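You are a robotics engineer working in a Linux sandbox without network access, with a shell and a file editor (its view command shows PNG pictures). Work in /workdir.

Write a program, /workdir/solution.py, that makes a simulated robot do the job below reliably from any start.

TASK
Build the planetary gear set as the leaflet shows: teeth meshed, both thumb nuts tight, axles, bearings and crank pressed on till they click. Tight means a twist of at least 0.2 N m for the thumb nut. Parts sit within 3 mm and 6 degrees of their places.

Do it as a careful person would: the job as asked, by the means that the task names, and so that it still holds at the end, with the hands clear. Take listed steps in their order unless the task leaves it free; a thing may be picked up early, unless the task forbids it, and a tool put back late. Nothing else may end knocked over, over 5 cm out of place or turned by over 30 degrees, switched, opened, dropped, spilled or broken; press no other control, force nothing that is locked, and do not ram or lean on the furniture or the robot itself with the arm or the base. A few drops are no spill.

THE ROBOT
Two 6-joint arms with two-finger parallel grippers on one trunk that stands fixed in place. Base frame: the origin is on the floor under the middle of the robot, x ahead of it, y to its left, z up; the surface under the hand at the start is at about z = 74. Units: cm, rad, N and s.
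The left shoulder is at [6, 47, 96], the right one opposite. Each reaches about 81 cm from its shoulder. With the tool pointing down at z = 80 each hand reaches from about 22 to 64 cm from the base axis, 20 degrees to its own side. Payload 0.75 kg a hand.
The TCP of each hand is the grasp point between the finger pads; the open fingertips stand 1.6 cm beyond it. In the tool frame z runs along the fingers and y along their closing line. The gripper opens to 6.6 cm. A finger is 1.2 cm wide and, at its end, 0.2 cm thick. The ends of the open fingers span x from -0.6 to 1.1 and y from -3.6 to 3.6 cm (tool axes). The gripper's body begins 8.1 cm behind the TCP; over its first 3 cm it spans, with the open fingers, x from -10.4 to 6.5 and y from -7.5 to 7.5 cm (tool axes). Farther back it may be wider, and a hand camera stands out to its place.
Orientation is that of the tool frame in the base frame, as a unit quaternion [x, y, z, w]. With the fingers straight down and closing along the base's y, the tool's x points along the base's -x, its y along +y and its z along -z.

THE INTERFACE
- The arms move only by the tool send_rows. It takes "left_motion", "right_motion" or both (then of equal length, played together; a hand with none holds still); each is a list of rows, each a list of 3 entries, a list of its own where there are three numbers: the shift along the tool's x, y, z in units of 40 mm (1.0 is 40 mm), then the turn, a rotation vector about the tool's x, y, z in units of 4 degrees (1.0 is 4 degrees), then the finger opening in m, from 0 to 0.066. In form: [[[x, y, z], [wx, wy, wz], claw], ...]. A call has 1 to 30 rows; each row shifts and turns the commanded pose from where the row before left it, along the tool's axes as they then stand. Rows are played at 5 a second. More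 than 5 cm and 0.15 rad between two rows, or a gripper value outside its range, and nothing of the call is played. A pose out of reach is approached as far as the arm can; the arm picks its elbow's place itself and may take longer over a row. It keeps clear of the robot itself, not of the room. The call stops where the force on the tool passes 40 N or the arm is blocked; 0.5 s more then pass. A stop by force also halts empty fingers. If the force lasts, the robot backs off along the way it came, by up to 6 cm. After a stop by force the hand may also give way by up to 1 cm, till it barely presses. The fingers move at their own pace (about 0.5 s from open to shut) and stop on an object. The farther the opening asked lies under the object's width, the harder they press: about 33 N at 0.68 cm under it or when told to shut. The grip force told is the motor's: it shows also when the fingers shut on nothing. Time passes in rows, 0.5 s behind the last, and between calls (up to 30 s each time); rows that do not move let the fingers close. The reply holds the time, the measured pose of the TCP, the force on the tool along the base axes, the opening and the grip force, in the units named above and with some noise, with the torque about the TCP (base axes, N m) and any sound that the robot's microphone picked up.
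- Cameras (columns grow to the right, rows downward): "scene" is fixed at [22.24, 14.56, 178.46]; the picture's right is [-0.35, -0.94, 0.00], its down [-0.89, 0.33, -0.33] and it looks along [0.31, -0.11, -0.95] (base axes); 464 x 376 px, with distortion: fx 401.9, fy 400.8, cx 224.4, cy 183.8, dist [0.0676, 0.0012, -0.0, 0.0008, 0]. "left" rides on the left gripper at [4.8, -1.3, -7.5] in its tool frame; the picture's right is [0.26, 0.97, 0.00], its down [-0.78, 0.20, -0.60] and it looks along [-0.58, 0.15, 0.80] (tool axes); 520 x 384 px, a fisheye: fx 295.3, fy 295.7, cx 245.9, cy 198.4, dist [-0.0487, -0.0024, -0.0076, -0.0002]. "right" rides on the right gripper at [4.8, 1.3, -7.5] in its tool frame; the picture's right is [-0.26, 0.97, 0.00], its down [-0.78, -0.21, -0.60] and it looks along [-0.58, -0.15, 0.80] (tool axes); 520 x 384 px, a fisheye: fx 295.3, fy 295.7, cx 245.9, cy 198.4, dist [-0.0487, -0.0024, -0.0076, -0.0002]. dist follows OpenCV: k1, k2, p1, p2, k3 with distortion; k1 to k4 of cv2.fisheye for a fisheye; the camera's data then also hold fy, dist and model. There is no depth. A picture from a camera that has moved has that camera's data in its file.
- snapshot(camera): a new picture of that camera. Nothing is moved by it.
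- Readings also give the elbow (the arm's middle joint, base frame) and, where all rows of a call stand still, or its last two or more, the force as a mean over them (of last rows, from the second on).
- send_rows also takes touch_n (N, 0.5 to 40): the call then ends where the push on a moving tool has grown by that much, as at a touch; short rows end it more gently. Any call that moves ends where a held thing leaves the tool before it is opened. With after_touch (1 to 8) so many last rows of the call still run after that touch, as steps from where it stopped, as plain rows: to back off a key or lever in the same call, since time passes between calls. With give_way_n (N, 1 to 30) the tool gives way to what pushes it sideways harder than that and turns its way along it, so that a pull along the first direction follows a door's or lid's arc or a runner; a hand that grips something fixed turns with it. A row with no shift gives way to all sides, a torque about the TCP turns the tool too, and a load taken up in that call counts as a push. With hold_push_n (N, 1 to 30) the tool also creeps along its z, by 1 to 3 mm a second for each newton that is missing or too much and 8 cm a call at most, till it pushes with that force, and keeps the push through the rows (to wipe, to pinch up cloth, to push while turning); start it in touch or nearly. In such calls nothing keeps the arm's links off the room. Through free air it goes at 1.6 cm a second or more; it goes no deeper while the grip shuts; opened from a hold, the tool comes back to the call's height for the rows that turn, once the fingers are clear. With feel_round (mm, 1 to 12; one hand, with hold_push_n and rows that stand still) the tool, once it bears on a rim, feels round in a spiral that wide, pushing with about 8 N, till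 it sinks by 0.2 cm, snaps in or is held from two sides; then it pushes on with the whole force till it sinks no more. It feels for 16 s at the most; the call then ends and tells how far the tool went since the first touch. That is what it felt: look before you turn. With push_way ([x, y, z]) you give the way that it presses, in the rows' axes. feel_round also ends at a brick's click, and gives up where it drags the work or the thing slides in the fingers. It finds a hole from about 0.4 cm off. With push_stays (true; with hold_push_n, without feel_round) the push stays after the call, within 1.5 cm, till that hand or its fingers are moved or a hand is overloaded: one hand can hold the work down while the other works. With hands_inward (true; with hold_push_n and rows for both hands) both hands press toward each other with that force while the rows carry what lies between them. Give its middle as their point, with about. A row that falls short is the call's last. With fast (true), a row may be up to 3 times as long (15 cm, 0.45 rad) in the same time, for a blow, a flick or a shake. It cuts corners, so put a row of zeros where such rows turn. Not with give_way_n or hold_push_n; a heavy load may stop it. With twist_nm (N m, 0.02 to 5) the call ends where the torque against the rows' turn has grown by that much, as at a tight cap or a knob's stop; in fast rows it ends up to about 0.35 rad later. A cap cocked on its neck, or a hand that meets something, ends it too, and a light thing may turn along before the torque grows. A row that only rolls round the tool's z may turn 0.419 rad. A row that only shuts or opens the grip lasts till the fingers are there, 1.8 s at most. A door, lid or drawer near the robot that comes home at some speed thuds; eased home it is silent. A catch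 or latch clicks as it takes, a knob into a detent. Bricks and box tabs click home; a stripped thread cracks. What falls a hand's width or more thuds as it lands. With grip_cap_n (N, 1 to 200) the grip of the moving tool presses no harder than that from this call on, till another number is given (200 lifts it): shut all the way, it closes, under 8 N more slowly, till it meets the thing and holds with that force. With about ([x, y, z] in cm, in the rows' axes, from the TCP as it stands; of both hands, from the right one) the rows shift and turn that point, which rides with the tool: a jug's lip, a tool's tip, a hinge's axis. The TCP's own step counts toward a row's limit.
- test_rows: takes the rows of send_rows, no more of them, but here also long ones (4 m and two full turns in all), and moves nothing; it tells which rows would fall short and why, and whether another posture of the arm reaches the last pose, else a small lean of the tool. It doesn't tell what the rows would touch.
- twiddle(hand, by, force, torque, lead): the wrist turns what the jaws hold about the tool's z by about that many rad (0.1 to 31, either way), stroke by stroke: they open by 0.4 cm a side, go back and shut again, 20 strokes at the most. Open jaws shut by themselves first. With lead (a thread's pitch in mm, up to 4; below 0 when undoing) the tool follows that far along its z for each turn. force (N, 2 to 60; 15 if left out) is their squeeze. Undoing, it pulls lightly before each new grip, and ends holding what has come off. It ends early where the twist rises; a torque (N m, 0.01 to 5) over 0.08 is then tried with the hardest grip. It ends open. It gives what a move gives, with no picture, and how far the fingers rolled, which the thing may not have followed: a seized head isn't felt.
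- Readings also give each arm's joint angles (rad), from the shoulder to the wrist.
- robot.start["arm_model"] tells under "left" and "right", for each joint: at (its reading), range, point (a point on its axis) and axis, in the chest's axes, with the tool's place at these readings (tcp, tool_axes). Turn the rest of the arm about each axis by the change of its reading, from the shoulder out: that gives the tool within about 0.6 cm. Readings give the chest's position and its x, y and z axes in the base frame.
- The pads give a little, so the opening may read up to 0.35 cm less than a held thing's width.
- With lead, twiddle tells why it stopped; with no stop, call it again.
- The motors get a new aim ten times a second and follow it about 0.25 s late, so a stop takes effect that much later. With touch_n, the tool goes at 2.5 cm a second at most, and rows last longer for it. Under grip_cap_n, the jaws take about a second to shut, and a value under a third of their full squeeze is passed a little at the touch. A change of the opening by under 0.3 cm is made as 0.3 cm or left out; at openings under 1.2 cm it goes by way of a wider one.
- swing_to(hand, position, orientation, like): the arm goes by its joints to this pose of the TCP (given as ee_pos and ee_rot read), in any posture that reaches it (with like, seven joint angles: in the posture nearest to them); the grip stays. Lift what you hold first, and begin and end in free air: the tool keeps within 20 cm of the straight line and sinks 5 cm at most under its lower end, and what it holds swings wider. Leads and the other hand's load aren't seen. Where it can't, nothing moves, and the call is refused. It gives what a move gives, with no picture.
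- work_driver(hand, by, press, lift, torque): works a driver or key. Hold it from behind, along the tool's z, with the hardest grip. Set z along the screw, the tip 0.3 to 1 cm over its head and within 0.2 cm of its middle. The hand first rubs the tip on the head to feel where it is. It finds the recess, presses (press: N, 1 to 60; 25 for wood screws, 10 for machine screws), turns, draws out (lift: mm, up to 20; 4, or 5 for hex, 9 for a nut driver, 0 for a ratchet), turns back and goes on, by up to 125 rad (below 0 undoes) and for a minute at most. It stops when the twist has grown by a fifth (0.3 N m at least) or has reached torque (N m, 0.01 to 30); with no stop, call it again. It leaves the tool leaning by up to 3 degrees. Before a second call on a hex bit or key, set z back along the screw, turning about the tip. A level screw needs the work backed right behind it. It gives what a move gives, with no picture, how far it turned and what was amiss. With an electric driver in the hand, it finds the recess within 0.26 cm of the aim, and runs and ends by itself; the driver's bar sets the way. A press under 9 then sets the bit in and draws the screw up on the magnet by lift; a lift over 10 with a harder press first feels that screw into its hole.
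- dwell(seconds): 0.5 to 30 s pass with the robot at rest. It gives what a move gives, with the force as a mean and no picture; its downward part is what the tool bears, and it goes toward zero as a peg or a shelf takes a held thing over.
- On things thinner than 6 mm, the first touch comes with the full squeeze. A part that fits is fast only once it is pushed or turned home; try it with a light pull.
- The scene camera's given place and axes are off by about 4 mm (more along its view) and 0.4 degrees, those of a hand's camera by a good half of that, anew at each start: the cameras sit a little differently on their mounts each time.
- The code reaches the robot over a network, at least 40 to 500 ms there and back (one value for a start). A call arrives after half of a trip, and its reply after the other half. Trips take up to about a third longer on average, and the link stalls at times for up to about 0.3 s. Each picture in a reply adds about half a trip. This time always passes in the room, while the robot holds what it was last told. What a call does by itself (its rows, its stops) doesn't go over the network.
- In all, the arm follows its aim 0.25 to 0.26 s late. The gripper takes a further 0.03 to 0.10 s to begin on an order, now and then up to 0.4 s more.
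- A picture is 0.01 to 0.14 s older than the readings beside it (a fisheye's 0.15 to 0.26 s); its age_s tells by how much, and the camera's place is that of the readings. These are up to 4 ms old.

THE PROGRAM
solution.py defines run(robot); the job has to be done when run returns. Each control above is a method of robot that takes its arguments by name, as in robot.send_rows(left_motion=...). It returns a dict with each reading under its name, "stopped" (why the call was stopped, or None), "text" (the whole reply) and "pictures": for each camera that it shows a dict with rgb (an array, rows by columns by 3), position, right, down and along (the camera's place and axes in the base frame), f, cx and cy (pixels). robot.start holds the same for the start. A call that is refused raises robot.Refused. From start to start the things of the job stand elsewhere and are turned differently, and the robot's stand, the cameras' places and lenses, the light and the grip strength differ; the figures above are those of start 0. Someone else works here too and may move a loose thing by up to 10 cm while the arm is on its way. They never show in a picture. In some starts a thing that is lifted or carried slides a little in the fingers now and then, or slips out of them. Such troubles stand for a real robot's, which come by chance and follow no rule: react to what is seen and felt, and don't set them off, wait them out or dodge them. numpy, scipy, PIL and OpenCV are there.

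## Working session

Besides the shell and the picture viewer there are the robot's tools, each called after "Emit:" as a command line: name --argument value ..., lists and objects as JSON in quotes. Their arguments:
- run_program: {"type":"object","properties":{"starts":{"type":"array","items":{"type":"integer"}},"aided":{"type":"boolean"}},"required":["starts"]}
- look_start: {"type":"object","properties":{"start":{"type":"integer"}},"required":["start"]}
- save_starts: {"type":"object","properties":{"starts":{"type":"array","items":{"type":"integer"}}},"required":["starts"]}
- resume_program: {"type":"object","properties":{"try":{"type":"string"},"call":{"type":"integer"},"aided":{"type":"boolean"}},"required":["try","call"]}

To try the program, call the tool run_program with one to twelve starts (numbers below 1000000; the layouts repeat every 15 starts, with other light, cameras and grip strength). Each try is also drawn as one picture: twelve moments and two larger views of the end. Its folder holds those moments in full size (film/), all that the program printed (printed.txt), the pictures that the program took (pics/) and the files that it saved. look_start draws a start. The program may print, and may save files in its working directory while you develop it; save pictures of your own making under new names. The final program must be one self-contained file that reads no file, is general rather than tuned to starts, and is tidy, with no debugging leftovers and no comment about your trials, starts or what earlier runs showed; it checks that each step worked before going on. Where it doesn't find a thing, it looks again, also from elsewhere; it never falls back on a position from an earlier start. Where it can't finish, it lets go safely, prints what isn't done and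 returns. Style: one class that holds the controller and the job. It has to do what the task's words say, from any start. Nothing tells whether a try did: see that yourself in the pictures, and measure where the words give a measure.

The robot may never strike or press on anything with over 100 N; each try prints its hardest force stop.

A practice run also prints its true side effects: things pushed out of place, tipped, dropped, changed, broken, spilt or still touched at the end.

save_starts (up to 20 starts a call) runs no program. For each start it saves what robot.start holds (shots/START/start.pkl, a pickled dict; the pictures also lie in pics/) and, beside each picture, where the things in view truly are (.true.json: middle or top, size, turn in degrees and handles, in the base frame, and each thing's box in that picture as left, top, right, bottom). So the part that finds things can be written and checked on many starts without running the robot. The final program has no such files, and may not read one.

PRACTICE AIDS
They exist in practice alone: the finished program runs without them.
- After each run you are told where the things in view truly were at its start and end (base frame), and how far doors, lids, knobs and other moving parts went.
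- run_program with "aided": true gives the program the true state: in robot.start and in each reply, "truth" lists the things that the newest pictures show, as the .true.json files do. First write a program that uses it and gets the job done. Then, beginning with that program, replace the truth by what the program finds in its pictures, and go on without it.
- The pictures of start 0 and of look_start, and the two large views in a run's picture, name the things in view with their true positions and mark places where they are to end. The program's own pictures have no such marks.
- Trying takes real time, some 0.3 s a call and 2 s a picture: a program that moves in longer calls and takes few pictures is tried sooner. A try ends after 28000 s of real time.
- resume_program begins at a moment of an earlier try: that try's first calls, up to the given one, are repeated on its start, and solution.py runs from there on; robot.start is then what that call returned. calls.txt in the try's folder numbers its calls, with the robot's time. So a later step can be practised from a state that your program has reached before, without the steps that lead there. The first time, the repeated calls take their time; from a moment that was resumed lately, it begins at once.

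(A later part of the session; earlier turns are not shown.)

```bash
cd /workdir && ls && wc -l src/*.py
```

```text
__pycache__
an1.py
ba.py
brief.sh
build.py
cal0.py
calls.py
crank.py
crop.py
dev.py
devrun.py
dims.py
dims2.py
dropdata.py
drops.py
e1.py
e2.py
e3.py
e4.py
ed.py
final.py
fing.py
fit0.py
gear.py
geo.py
handview.py
heldstat.py
inject.py
j2.py
j3.py
job.py
joints.py
kin.py
knob.py
maps.py
mock.py
mock2.py
mont.py
nut.py
off.py
ortho.py
pic.py
pics
plan.py
plotsweep.py
res.sh
runs
shots
slides.py
solution.py
src
src_038
src_041
start0
surv.py
t1.py
t2.py
t3.py
t4.py
up.py
v
vis.py
   179 src/a_head.py
   282 src/b_shapes.py
   426 src/c_vision.py
   468 src/d_control.py
   247 src/e_hand.py
    86 src/f_site.py
   270 src/g_job.py
   148 src/h_top.py
  2106 total
```

```bash
cd /workdir && cat src/a_head.py
```

```text
"""Builds the planetary gear set of the leaflet with two soft arms and their cameras.

Lengths are in cm, poses are 4 x 4 matrices in the base frame unless a name says otherwise.
"""
from types import SimpleNamespace

import cv2
import numpy as np
from scipy.linalg import block_diag
from scipy.optimize import least_squares
from scipy.spatial.transform import Rotation

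TABLE = 74.0
# The corners of the area in which parts are looked for.
BENCH = np.array([[33.0, -66.0], [75.0, 56.0]])
# Places on the table that together show a hand its half of that area, with y counted toward its own side.
OUTLOOKS = ((48, 20), (48, 42), (62, 32), (44, 4), (62, 12), (60, 52), (68, 38))
UP = np.array([0.0, 0.0, 1.0])
SHOULDER = {"left": np.array([6.0, 47.0, 96.0]), "right": np.array([6.0, -47.0, 96.0])}
MIRROR = {"left": -1, "right": 1}
JOINT_LOW = np.array([-3.05, -1.81, 0.04, -3.05, -1.83, -3.05])
JOINT_HIGH = np.array([3.05, 1.22, 3.10, 3.05, 2.19, 3.05])
# Half the range of commands over which friction keeps each joint still (rad).
DEAD_BAND = np.array([2.3, 14.0, 7.5, 3.5, 4.0, 4.0]) * 1e-3
# The joints' stiffness (N m per rad), and those that make fine moves: waist, shoulder, wrist and roll.
STIFFNESS = np.array([370.0, 370.0, 370.0, 130.0, 130.0, 130.0])
FINE_JOINTS = [0, 1, 4, 5]
# The middle of the fingers' ends in the tool frame, and their widest opening.
TIPS = np.array([0.3, 0.0, 1.7])
OPEN = 6.6
EXACT = 1e-4
# The fingertips travel at this height, above all that stands on the table.
SAFE = 87.0
# How far from its shoulder a hand works well with its fingers straight down.
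UPRIGHT_REACH = 56.8
# How much wider than a part the fingers open to take it, and to leave it.
TAKING, LEAVING = 1.8, 1.0
# A part that leans by more degrees than this has to be turned up.
TOPPLED = 50
# Raised where a step has to be begun anew; a RuntimeError ends the job.
Mishap = InterruptedError


# ---------------------------------------------------------------- geometry

def rot_z(angle):
    c, s = np.cos(angle), np.sin(angle)
    return np.array([[c, -s, 0.0], [s, c, 0.0], [0.0, 0.0, 1.0]])


def rot_y(angle):
    c, s = np.cos(angle), np.sin(angle)
    return np.array([[c, 0.0, s], [0.0, 1.0, 0.0], [-s, 0.0, c]])


def turn(vector):
    return Rotation.from_rotvec(vector).as_matrix()


def turn_vector(matrix):
    return Rotation.from_matrix(matrix).as_rotvec()


def pose(place, axes=None):
    out = np.eye(4)
    out[:3, 3] = place
    if axes is not None:
        out[:3, :3] = axes
    return out


def upright(x, y, z=TABLE, yaw=0.0):
    return pose([x, y, z], rot_z(yaw))


def inverse(frame):
    return pose(-frame[:3, 3] @ frame[:3, :3], frame[:3, :3].T)


def apply(frame, points):
    return np.asarray(points) @ frame[:3, :3].T + frame[:3, 3]


def shifted(frame, by):
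    return pose(frame[:3, 3] + by, frame[:3, :3])


def raised(frame, height):
    return shifted(frame, height * UP)


def difference(goal, frame):
    """The shift and the turn, along the base's axes, that take frame to goal."""
    return np.r_[goal[:3, 3] - frame[:3, 3], turn_vector(goal[:3, :3] @ frame[:3, :3].T)]


def moved(frame, step):
    return pose(frame[:3, 3] + step[:3], turn(step[3:]) @ frame[:3, :3])


def bridged(start, end):
    """The poses from one to another, in steps that a row may take."""
    step = difference(end, start)
    only_rolls = np.allclose(start[:3, 2:], end[:3, 2:], rtol=0, atol=1e-9)
    count = int(max(np.linalg.norm(step[:3]) / 4.8, np.linalg.norm(step[3:]) / (0.41 if only_rolls else 0.145))) + 1
    return [moved(start, step * (k + 1) / count) for k in range(count)]


def yaw_of(frame):
    return np.arctan2(frame[1, 0] - frame[0, 1], frame[0, 0] + frame[1, 1])


def lean_of(frame):
    """The angle between a frame's z and the vertical, in degrees."""
    return np.degrees(np.arccos(np.clip(frame[2, 2], -1, 1)))


def levelled(frame):
    return upright(*frame[:3, 3], yaw_of(frame))


def wrap(angle, period=2 * np.pi):
    return (angle + period / 2) % period - period / 2


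def heading(angle):
    return np.array([np.cos(angle), np.sin(angle), 0.0])


def apart(a, b):
    """The level distance of two places."""
    return np.linalg.norm(np.asarray(a)[..., :2] - np.asarray(b)[..., :2], axis=-1)


def hand_pose(tips, azimuth, tilt=0.0):
    """The tool with its fingertips at a place, facing the azimuth and pointing ahead by the tilt."""
    axes = rot_z(azimuth) @ rot_y(np.pi - tilt)
    return pose(np.asarray(tips) - axes @ TIPS, axes)


def bearing(hand, place):
    x, y = np.asarray(place)[:2] - SHOULDER[hand][:2]
    return np.arctan2(y, x)


def arm_pose(hand, joints):
    m = MIRROR[hand]
    waist = rot_z(m * joints[0])
    forearm = waist @ rot_y(joints[1] + joints[2])
    wrist = SHOULDER[hand] + waist @ rot_y(joints[1]) @ [5.955, 0.0, 30.0] + 30.0 * forearm[:, 2]
    axes = forearm @ rot_z(m * joints[3]) @ rot_y(joints[4]) @ rot_z(m * joints[5])
    return pose(wrist + 19.98 * axes[:, 2], axes)


def arm_joints(hand, tool):
    """The joints that reach a pose with elbow up and wrist bent down, or None."""
    m = MIRROR[hand]
    wrist = tool[:3, 3] - 19.98 * tool[:3, 2] - SHOULDER[hand]
    upper, crook = np.hypot(5.955, 30.0), np.arctan2(5.955, 30.0)
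    cosine = (wrist @ wrist - upper ** 2 - 30.0 ** 2) / (2 * upper * 30.0)
    if abs(cosine) > 1:
        return None
    elbow, waist = np.arccos(cosine), np.arctan2(wrist[1], wrist[0])
    pitch = (np.arctan2(np.hypot(wrist[0], wrist[1]), wrist[2])
             - np.arctan2(30.0 * np.sin(elbow), upper + 30.0 * cosine))
    rest = (rot_z(waist) @ rot_y(pitch + elbow)).T @ tool[:3, :3]
    return np.array([m * waist, pitch - crook, elbow + crook, m * np.arctan2(rest[1, 2], rest[0, 2]),
                     np.arccos(np.clip(rest[2, 2], -1, 1)), m * np.arctan2(rest[2, 1], -rest[2, 0])])


def strain_of(joints):
    """Nothing for a posture well away from the joints' ends and from straight ones; endless for one too near."""
    if joints is None:
        return np.inf
    slack = min(joints[2] - 0.5, joints[4] - 0.2, 1.7 - abs(joints[3]),
                np.min(joints - JOINT_LOW) - 0.05, np.min(JOINT_HIGH - joints + [0, 0.15, 0, 0, 0, 0]) - 0.2)
    return np.inf if slack < 0 or joints[1] > JOINT_HIGH[1] - 0.06 else 6 * max(0.28 - slack, 0)
```

```bash
cd /workdir && cat src/d_control.py
```

```text
class GearSetBuilder:
    """The controller of both arms and the job."""

    def __init__(self, robot):
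        self.robot = robot
        self.reply = robot.start
        self.aim = {hand: self.reading(hand) for hand in SHOULDER}
        self.claw = {hand: OPEN for hand in SHOULDER}
        self.lead = {hand: np.zeros(6) for hand in SHOULDER}
        self.sag = {hand: np.array([0, -0.009, 0, 0, 0, 0]) for hand in SHOULDER}
        self.given_mount = {hand: inverse(self.reading(hand)) @ camera_pose(robot.start["pictures"][hand])
                            for hand in SHOULDER}
        self.mount = dict(self.given_mount)
        self.joint_error = {hand: np.zeros(6) for hand in SHOULDER}
        self.place_error = {hand: np.zeros(3) for hand in SHOULDER}
        self.wood = {}
        self.clicked = False
        self.scene_error = np.zeros(3)
        self.front = None
        self.parts = []
        self.plate = None
        self.working = None
        self.carried = None

    # ------------------------------------------------------------ moving

    def reading(self, hand):
        """The tool's pose as the motors tell it."""
        return pose(self.reply[hand + "_ee_pos"], Rotation.from_quat(self.reply[hand + "_ee_rot"]).as_matrix())

    def motor_joints(self, hand, reading):
        joints = arm_joints(hand, reading)
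        return np.array(self.reply[hand + "_joint angles"])[[0, 1, 3, 4, 5, 6]] if joints is None else joints

    def corrected(self, hand, reading):
        """Where the tool truly is at a reading."""
        joints = self.motor_joints(hand, reading) + self.joint_error[hand]
        return shifted(arm_pose(hand, joints), self.place_error[hand])

    def tool(self, hand):
        return self.corrected(hand, self.reading(hand))

    def tips(self, hand):
        return apply(self.tool(hand), TIPS)

    def opening(self, hand):
        return self.reply[hand + "_gripper_width"]

    def joints_for(self, hand, tool):
        """What the motors read when the tool truly has that pose, or None."""
        joints = arm_joints(hand, shifted(tool, -self.place_error[hand]))
        return None if joints is None else joints - self.joint_error[hand]

    def strain(self, hand, tool):
        return strain_of(self.joints_for(hand, tool))

    def joints(self, hand):
        return self.motor_joints(hand, self.reading(hand))

    def note(self, hand, reply, aim=None):
        """Takes in a reply; without an aim, the commanded pose is now the measured one."""
        self.reply = reply
        self.clicked |= any(sound in str(reply.get("heard", "")) for sound in ("snap", "click"))
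        self.aim[hand] = self.reading(hand) if aim is None else aim
        if aim is None:
            self.lead[hand] = np.clip(-self.sag[hand], -DEAD_BAND, DEAD_BAND)
            self.trace("STOPPED", reply["stopped"])
        if self.carried and self.opening(self.working) < 0.4 * GRIPS[self.carried.kind][1]:
            part, self.carried = self.carried, None
            part.frame, part.lost = self.tool(hand) @ part.held, True
            raise Mishap(f"the {part.kind} slipped out of the fingers")
        return reply

    def play(self, hand, aims, rest=0, **options):
        """Sends the commanded pose through a list of poses, with still rows after them."""
        aims = [step for start, end in zip([self.aim[hand], *aims], aims) for step in bridged(start, end)]
        aims += [aims[-1] if aims else self.aim[hand]] * rest
        for first in range(0, len(aims), 30):
            rows, last = [], self.aim[hand]
            for aim in aims[first:first + 30]:
                step = inverse(last) @ aim
                rows.append([np.round(step[:3, 3] / 4, 7).tolist(),
                             np.round(np.degrees(turn_vector(step[:3, :3])) / 4, 7).tolist(), self.claw[hand] / 100])
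                last = aim
            reply = self.robot.send_rows(**{hand + "_motion": rows}, **options)
            astray = reply["stopped"] or "out of reach" in reply["text"]
            self.note(hand, reply, None if astray else last)
            if astray:
                break
        return self.reply

    def drive(self, hand, path, rest=0, free=True, load=0.0, **options):
        """Takes the joints along a path, commanding each ahead of it by its sag and its friction.

        A move in free air shows the sag anew; load is a further offset at the path's end.
        """
        aims, last = [], self.joints(hand)
        whole = np.abs(np.diff([last, *path], axis=0)).sum(axis=0)
        for count, joints in enumerate(path, 1):
            pull = np.clip((joints - last) / np.minimum(0.002, whole / len(path) + 1e-9), -1, 1)
            behind = np.maximum(0.85 * DEAD_BAND - np.sign(pull) * self.lead[hand], 0)
            self.lead[hand] = self.lead[hand] + pull * behind
            command = joints + self.sag[hand] + self.lead[hand] + load * count / len(path)
            aims.append(arm_pose(hand, command))
            last = joints
        reply = self.play(hand, aims, rest, **options)
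        if free and not reply["stopped"]:
            self.sag[hand] = command - self.lead[hand] - self.joints(hand)
        return reply

    def go(self, hand, goal, pace=3.5, **options):
        """Moves the tool straight to a pose, by pace cm a row at the most."""
        start, now, end = self.tool(hand), self.joints(hand), self.joints_for(hand, goal)
        if end is None or abs(end[3]) > 2 or end[4] < 0.08:
            raise Mishap("a pose is out of reach")
        rows = 1.5 * max(np.linalg.norm(goal[:3, 3] - start[:3, 3]) / pace, np.abs(end - now).max() / 0.11,
                         np.linalg.norm(difference(goal, start)[3:]) / 0.1)
        ways = np.linspace(0, 1, int(np.ceil(max(rows, 1))) + 1)[1:]
        path = []
        for way in ways ** 2 * (3 - 2 * ways):
            between = now + way * (end - now)
            axes = arm_pose(hand, between + self.joint_error[hand])[:3, :3]
            joints = self.joints_for(hand, pose(start[:3, 3] + way * (goal[:3, 3] - start[:3, 3]), axes))
            path.append(between if joints is None else joints)
        path = np.array(path)
        still = np.abs(path - now).max(axis=0) < 0.003
        path[:, still] = now[still]
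        return self.drive(hand, path, **options)

    def jacobian(self, hand, point):
        """How a point of the tool moves (cm per rad) and the tool turns with each joint."""
        joints = self.joints(hand) + self.joint_error[hand]
        here = arm_pose(hand, joints) @ pose(point)
        return np.stack([difference(arm_pose(hand, joints + 1e-5 * unit) @ pose(point), here) / 1e-5
                         for unit in np.eye(6)], axis=1)

    def nudge(self, hand, shift, yaw, point=TIPS, wiggle=0.02):
        """Moves a point of the tool a short way with the fewest joints, rolling to and fro to keep them loose."""
        slopes, step = self.jacobian(hand, point), np.zeros(6)
        step[FINE_JOINTS] = np.linalg.solve(slopes[np.ix_([0, 1, 2, 5], FINE_JOINTS)], np.r_[shift, yaw])
        slight = np.abs(step) * np.linalg.norm(slopes[:3], axis=0) < 0.025
        slight[1] |= abs(shift[2]) < 0.1
        slight[5] = False
        step[slight & (step * self.lead[hand] < 0)] = 0
        path = self.joints(hand) + np.outer([0.3, 0.6, 0.85, 1.0], step)
        path[:, 5] += wiggle * np.array([1, 0, -1, 0])
        return self.drive(hand, path)

    def push(self, hand, force, point=TIPS, wiggle=0.0):
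        """Presses a point of the tool straight down on what it touches; gives the point's height."""
        torque = -force * self.jacobian(hand, point)[2] / 100
        self.lead[hand] = np.clip(torque / 1.5, -1, 1) * 0.85 * DEAD_BAND
        before = self.motor_joints(hand, self.aim[hand])
        command = self.joints(hand) + self.sag[hand] + self.lead[hand] + torque / STIFFNESS
        path = before + np.outer([0.35, 0.7, 1, 1, 1, 1], command - before)
        path[:, 5] += wiggle * np.array([0.5, 1, 0, -1, -0.5, 0])
        self.play(hand, [arm_pose(hand, joints) for joints in path])
        return apply(self.tool(hand), point)[2]

    def roll(self, hand, angle, pace=0.4, **options):
        """Turns the tool about its own axis, by pace rad a row at the most."""
        angles = np.linspace(0, angle, int(abs(angle) / pace) + 2)[1:]
        return self.play(hand, [self.aim[hand] @ upright(0, 0, 0, part) for part in angles], **options)

    def grip(self, hand, opening, **options):
        self.claw[hand] = float(np.clip(opening, 0, OPEN))
        self.play(hand, [], rest=1, **options)
        return self.opening(hand)

    # ------------------------------------------------------------ looking

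    def look(self, camera):
        """A new view; that of a hand knows the tool's pose and leaves out its own fingers."""
        if camera != "scene":
            self.play(camera, [], rest=1)
        picture = self.robot.snapshot(camera=camera)["pictures"][camera]
        if camera == "scene":
            view = make_view(picture, shifted(camera_pose(picture), self.scene_error))
        else:
            reading = camera_pose(picture) @ inverse(self.given_mount[camera])
            tool = self.corrected(camera, reading)
            view = make_view(picture, tool @ self.mount[camera])
            view.update(reading=reading, tool=tool, rim=view["blind"])
            view["blind"] = view["rim"] | paint_fingers(view, self.mount[camera], self.opening(camera))
        if self.wood.get(camera) is None:
            self.wood[camera] = wood_colour(view)
        if self.wood[camera] is not None:
            view["wood"] = self.wood[camera]
        return view

    def outlook(self, hand, place, height, turned=0.0, tilt=0, back=0.0):
        """The most upright pose within reach, with the fingertips at a height, whose camera faces a place."""
        azimuth = bearing(hand, place) + turned
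        tools = [hand_pose(np.r_[place[:2], height] - heading(azimuth) * ((height - place[2]) * np.tan(lean + 0.35) + back),
                           azimuth, lean) for lean in np.radians(np.arange(tilt, 52, 3))]
        return min(tools, key=lambda tool: max(self.strain(hand, tool), 0.8))

    def form_of(self, kind, frame):
        """The shape by which a part is told at a frame; bare steel looks different lying, and over the plate."""
        if kind != "axle":
            return SHAPES[kind]
        over_plate = np.all(np.abs(self.on_plate(frame)[:2, 3]) < PLATE_CORNERS[0])
        return SHAPES["lying " * int(lean_of(frame) > TOPPLED) + "set " * int(over_plate) + kind]

    def hidden(self, view, part):
        """The pixels where other parts may stand before a part."""
        mask = np.zeros_like(view["blind"])
        eye = view["eye"][:3, 3]
        for other in self.parts:
            before = np.linalg.norm(other.frame[:3, 3] - eye) < np.linalg.norm(part.frame[:3, 3] - eye)
            same = other.kind == part.kind and apart(other.frame[:3, 3], part.frame[:3, 3]) < 2.5
            if (before and not same and not other.lost and other.kind not in ("plate", "rack")
                    and other.frame[2, 3] + SHAPES[other.kind]["height"] > part.frame[2, 3] + 0.2):
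                paint(view, SHAPES[other.kind], other.frame, mask)
        return mask

    def spot(self, view, part, slack, search=0, rise=0.1, lean=0.005, share=0.55, least=12):
        """Fits a part to a view, trying every phase of its teeth; tells whether enough of its edges show."""
        pitch = TOOTH_PITCH.get(part.kind, 0)
        doubt = part_doubt(part.frame, slack, rise, lean, 0.1 * slack if part.kind in ("plate", "bridge") else pitch + EXACT)
        blind = self.hidden(view, part)
        form = self.form_of(part.kind, part.frame)
        fits = [fit_part(view, form, part.frame @ upright(0, 0, 0, pitch * k / 4), doubt, search, blind)
                for k in range(4 if pitch else 1)]
        frame, found, count, _ = max(fits, key=lambda fit: fit[1])
        self.trace("spot", part.kind, found, count, 10 * difference(frame, part.frame)[:3], np.degrees(difference(frame, part.frame)[3:]))
        if found > share and count >= least:
            part.frame = frame
        return found > share and count >= least

    def spot_held(self, view, part):
        """Fits a held part to a view of its hand, both as it was taken and as if it had slid down in the fingers."""
        form, axes = SHAPES.get("held " + part.kind, SHAPES[part.kind]), block_diag(*[view["tool"][:3, :3]] * 2)
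        spin = np.r_[np.zeros(3), part.frame[:3, 2]] * (0.1 if part.kind in TOOTH_PITCH else 0.007)
        doubt = axes @ np.diag(np.square([0.07, 0.07, 0.15, 0.02, 0.02, EXACT])) @ axes.T + np.outer(spin, spin)
        fits = [fit_part(view, form, raised(part.frame, -slide), doubt) for slide in (0, 0.25, 0.5)]
        self.trace("held", part.kind, *[word for fit in fits for word in (fit[1], fit[2], 10 * difference(fit[0], part.frame)[:3] @ axes[:3, :3], np.degrees(difference(fit[0], part.frame)[3:] @ axes[:3, :3]))])
        frame, share, count, _ = max(fits, key=lambda fit: fit[1] + 0.15 * (fit is fits[0]))
        if share > 0.55 and count >= 12 and part.kind != "axle":
            part.frame = frame

    def assembly(self):
        """The (shape, frame) pairs that are fast on the plate, and those that lie on it with some play."""
        axles = [part.frame[:3, 3] for part in self.parts if part.built and part.kind == "axle"]
        holes = [(circle(0.4, *hole[:2], 14), PLATE_TOP, "dark") for hole in AXLES
                 if all(apart(axle, apply(self.plate.frame, hole)) > 1 for axle in axles)]
        fast = [(dict(SHAPES["plate"], marks=holes), self.plate.frame)]
        fast += [(SHAPES["post"], self.plate.frame @ pose(post)) for post in POSTS]
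        loose = []
        for part in self.parts:
            if part.built:
                (loose if part.kind in PLAYING else fast).append((SHAPES.get("set " + part.kind, SHAPES[part.kind]), part.frame))
                if part.kind == "sun":
                    fast.append((SHAPES["shaft"], part.frame))
        return fast, loose

    def on_plate(self, frame):
        return inverse(self.plate.frame) @ frame

    def put_plate(self, frame):
        """Notes a new frame of the plate, and with it of all that sits on it."""
        for part in self.parts:
            if part.seated:
                part.frame = frame @ self.on_plate(part.frame)
        self.plate.frame = frame

    def spot_plate(self, view, doubt=PLATE_DOUBT, search=8, least=0.5):
        """Fits the plate and what is fast on it to a view; gives the doubt that is left, or None."""
        blind = np.zeros_like(view["blind"])
        for part in self.parts:
            if part is not self.plate and part.kind != "rack" and not part.built:
                paint(view, SHAPES[part.kind], part.frame, blind)
        edges = joint_outline(view, *self.assembly(), self.plate.frame)
        frame, share, count, left = fit_edges(view, lambda _: edges, self.plate.frame, doubt, search, blind)
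        self.trace("spot", "plate", share, count, 10 * difference(frame, self.plate.frame)[:3], np.degrees(difference(frame, self.plate.frame)[3:]), 10 * np.sqrt(np.diag(left))[:3])
        self.debug = edges, blind, left
        if share < least or count < 25:
            return None
        self.put_plate(frame)
        return left

    def trace_plate(self, view):
        """Finds the plate in a view though it was turned or moved; tells whether it did."""
        last = self.plate.frame
        seen = [upright(*frame[:3, 3], yaw_of(last) + wrap(yaw_of(frame) - yaw_of(last), np.pi))
                for frame, likeness in sightings(view, "plate")[:1] if likeness > 0.2]
        for turned in (0, 0.12, -0.12, 0.24, -0.24, 0.36, -0.36):
            for guess in [last, *seen]:
                self.put_plate(guess @ upright(0, 0, 0, turned))
                if self.spot_plate(view, np.diag(np.square([1.5, 1.5, 0.15, 0.01, 0.01, 0.1])), 40, 0.62) is not None:
                    return True
        self.put_plate(last)
        return False

    def measure_plate(self, view, doubt=PLATE_DOUBT):
        """Fits the plate to a view; gives the doubt that is left."""
        left = self.spot_plate(view, doubt)
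        if left is None:
            left = self.spot_plate(view, 16 * doubt, 30, 0.6)
        self.insist(left is not None, self.plate)
        return left

    def level_plate(self):
        self.put_plate(upright(*self.plate.frame[:2, 3], TABLE, yaw_of(self.plate.frame)))

    # ------------------------------------------------------------ setting up

    def find_fingers(self, hand):
        """Takes the camera's true place on the hand from where it shows the open fingers against the table."""
        points, tangents = finger_outline(hand)
        colours = np.full(len(points), "dark", object)
        for x, y in ((46, 50), (42, 35), (50, 42), (42, 20)):
            self.travel(hand, hand_pose([x, -y * MIRROR[hand], 92], 0))
            view = self.look(hand)
            view.update(eye=self.given_mount[hand], blind=view["rim"])
            frame, share, _, _ = fit_edges(view, lambda _: (points, tangents, colours), np.eye(4),
                                           np.diag(np.square([0.4] * 3 + [EXACT] * 3)), search=20)
            self.trace("spot", "fingers", share, 10 * frame[:3, 3])
            if share > 0.75:
                self.mount[hand] = inverse(frame) @ self.given_mount[hand]
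                return
        raise RuntimeError(f"the {hand} camera doesn't show its own fingers")

    def fit_joints(self, sights):
        """Fits the errors of the joints' readings to sights (hand, reading, plate in the tool frame, weights).

        Gives the misfit that is left, in standard deviations.
        """
        def misses(x):
            errors = dict(zip(SHOULDER, x[3:].reshape(2, 9)))
            out = [error / [.02, .02, .02, .06, .04, .08, .3, .3, .4] for error in errors.values()]
            for hand, reading, seen, weights in sights:
                tool = shifted(arm_pose(hand, self.motor_joints(hand, reading) + errors[hand][:6]), errors[hand][6:])
                out.append(weights @ difference(tool @ seen, upright(x[0], x[1], TABLE, x[2])))
            return np.concatenate(out)

        start = np.r_[self.plate.frame[:2, 3], yaw_of(self.plate.frame), np.zeros(18)]
        fit = least_squares(misses, start, loss="soft_l1", f_scale=2)
        for hand, error in zip(SHOULDER, fit.x[3:].reshape(2, 9)):
            self.joint_error[hand], self.place_error[hand] = error[:6], error[6:]
        self.plate.frame = upright(fit.x[0], fit.x[1], TABLE, fit.x[2])
        self.trace("joints", np.sqrt(np.mean(fit.fun[18:] ** 2)), 1000 * fit.x[3:9], 10 * fit.x[9:12], 1000 * fit.x[12:18], 10 * fit.x[18:])
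        return np.sqrt(np.mean(fit.fun[18:] ** 2))

    def calibrate(self):
        """Learns the arms' errors from views of the plate in various postures; tells whether the views agree."""
        wide = np.diag(np.square([1.5, 1.5, 1.5, 0.08, 0.08, 0.1]))
        play = np.diag(np.square([0.07] * 3 + [0.004] * 3))
        stands = [(92, 0, 0, 0), (88, 0.5, 0, 2), (88, -0.5, 0, 2), (87, 0, 25, -3), (87, 0, 0, 6),
                  (96, 0.25, 10, 0), (96, -0.25, 10, 0), (90, 0, 15, 3)]
        sights = []
        for hand in SHOULDER:
            count = 0
            for stand in stands:
                self.travel(hand, self.outlook(hand, self.plate.frame[:3, 3], *stand))
                view = self.look(hand)
                left = self.spot_plate(view, wide, 20 if count > 1 else 48)
                if left is not None:
                    weights = np.linalg.inv(np.linalg.cholesky(left + play))
                    sights.append((hand, view["reading"], inverse(view["tool"]) @ self.plate.frame, weights))
                    misfit = self.fit_joints(sights)
                    count += 1
                if count == 5:
                    break
            if count < 3:
                return False
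        return misfit < 1.5

    def loose(self, kind):
        return [part for part in self.parts if part.kind == kind and not part.built]

    def others(self, part):
        return [other for other in self.parts if other is not part]

    def sighted(self, view, kind):
        """The frames at which a view shows loose parts of a kind; a hand's view must show their edges too."""
        taken = [part for part in self.parts if (part.kind != kind or part.built) and not part.lost
                 and not (kind == "sun" and part.kind in ("rack", "axle", "bearing"))]
        for frame, likeness in sightings(view, kind, TABLE + (RACK[kind][0][2] if kind in RACK else 0)):
            sure = likeness > 0.45
            if likeness > 0.3 and "tool" in view:
                trial = new_part(kind, frame)
                sure = self.spot(view, trial, 0.5, 5, share=0.7, least=40)
                frame = upright(*trial.frame[:2, 3], frame[2, 3], yaw_of(trial.frame))
            if sure and room(kind, frame, taken) > -0.6:
                yield frame

    def take_stock(self, view):
        """Brings the places of the loose parts up to date with a view."""
        for kind, count in KIT.items():
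            missing = count - sum(part.kind == kind for part in self.parts)
            parts = [part for part in self.loose(kind) if part.lost or ("tool" in view and part is not self.plate)]
            if not (missing or parts) or ("tool" not in view and SHAPES[kind]["radius"] < 1.8):
                continue
            frames = list(self.sighted(view, kind))
            frames.sort(key=lambda frame: min([99] + [apart(frame[:3, 3], part.frame[:3, 3]) for part in self.loose(kind)]))
            for frame in frames:
                near = [part for part in self.loose(kind) if apart(part.frame[:3, 3], frame[:3, 3]) < 2.5]
                if not near and missing:
                    self.parts.append(new_part(kind, frame))
                    missing -= 1
                    continue
                gone = [part for part in parts if part.lost or count == 1]
                fitting = [part for part in parts if any(part is one for one in near or gone)]
                if fitting:
                    part = min(fitting, key=lambda part: apart(part.frame[:3, 3], frame[:3, 3]))
                    self.trace("stock", kind, 10 * (frame[:2, 3] - part.frame[:2, 3]))
                    part.frame, part.lost = frame, False
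                    parts = [other for other in parts if other is not part]
        self.plate = next(iter(self.loose("plate")), None)

    def search(self, hands, done, least=0):
        """Takes stock from one outlook after another, at least so many a hand, till done() holds."""
        for hand in hands:
            for count, (x, y) in enumerate(OUTLOOKS):
                if count >= least and done():
                    break
                self.travel(hand, self.outlook(hand, np.array([x, -y * MIRROR[hand], TABLE]), 95))
                self.take_stock(self.look(hand))
        return done()

    def unseen(self, kinds=KIT):
        return [kind for kind in kinds if len(self.loose(kind)) < KIT[kind]]

    def find_rack(self):
        """Finds the rack with the axles and the bearings round the sun gear that stands in it."""
        hand, sun = "right", self.loose("sun")[0]
        for aside, turned in ((-3, 0), (0, 0.35), (3, 0), (-3, -0.35)):
            self.travel(hand, self.outlook(hand, sun.frame[:3, 3] + [2, aside, 0], 91, turned))
            view = self.look(hand)
            self.take_stock(view)
            rack = rack_frame(view, sun.frame)
            if rack is not None:
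                parts = [new_part(kind, rack @ pose(at)) for kind in ("axle", "bearing") for at in RACK[kind]]
                if all(self.spot(view, part, 0.5, 6) for part in parts if part.kind == "bearing"):
                    self.parts += [new_part("rack", rack), *parts]
                    return
        raise RuntimeError("the axles and the bearings are nowhere to be seen")

    def set_up(self):
        """Finds all parts and learns the errors of the arms and the cameras."""
        scenes = [self.look("scene")]
        for hand in SHOULDER:
            self.find_fingers(hand)
        self.park()
        scenes.append(self.look("scene"))
        for view in scenes:
            self.take_stock(view)
        for _ in range(3):
            if not self.search(SHOULDER, lambda: self.plate is not None):
                raise RuntimeError("the base plate is nowhere to be seen")
            before = self.plate.frame[:3, 3]
            if self.calibrate():
                break
            self.park()
            self.parts = []
            self.take_stock(self.look("scene"))
        else:
            raise RuntimeError("the hands' cameras don't show the base plate well")
        self.scene_error = self.plate.frame[:3, 3] - before
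        for part in self.others(self.plate):
            part.frame = shifted(part.frame, self.scene_error)
        self.front = max(table_front(view) for view in scenes)[1] + self.scene_error[0]
        self.search(["right"], lambda: not self.unseen(SMALL), least=4)
        self.search(["left"], lambda: not self.unseen(["ring", "bridge", "planet"]), least=3)
        if not self.search(SHOULDER, lambda: not self.unseen()):
            raise RuntimeError("not to be seen: " + ", ".join(self.unseen()))
        self.find_rack()
```

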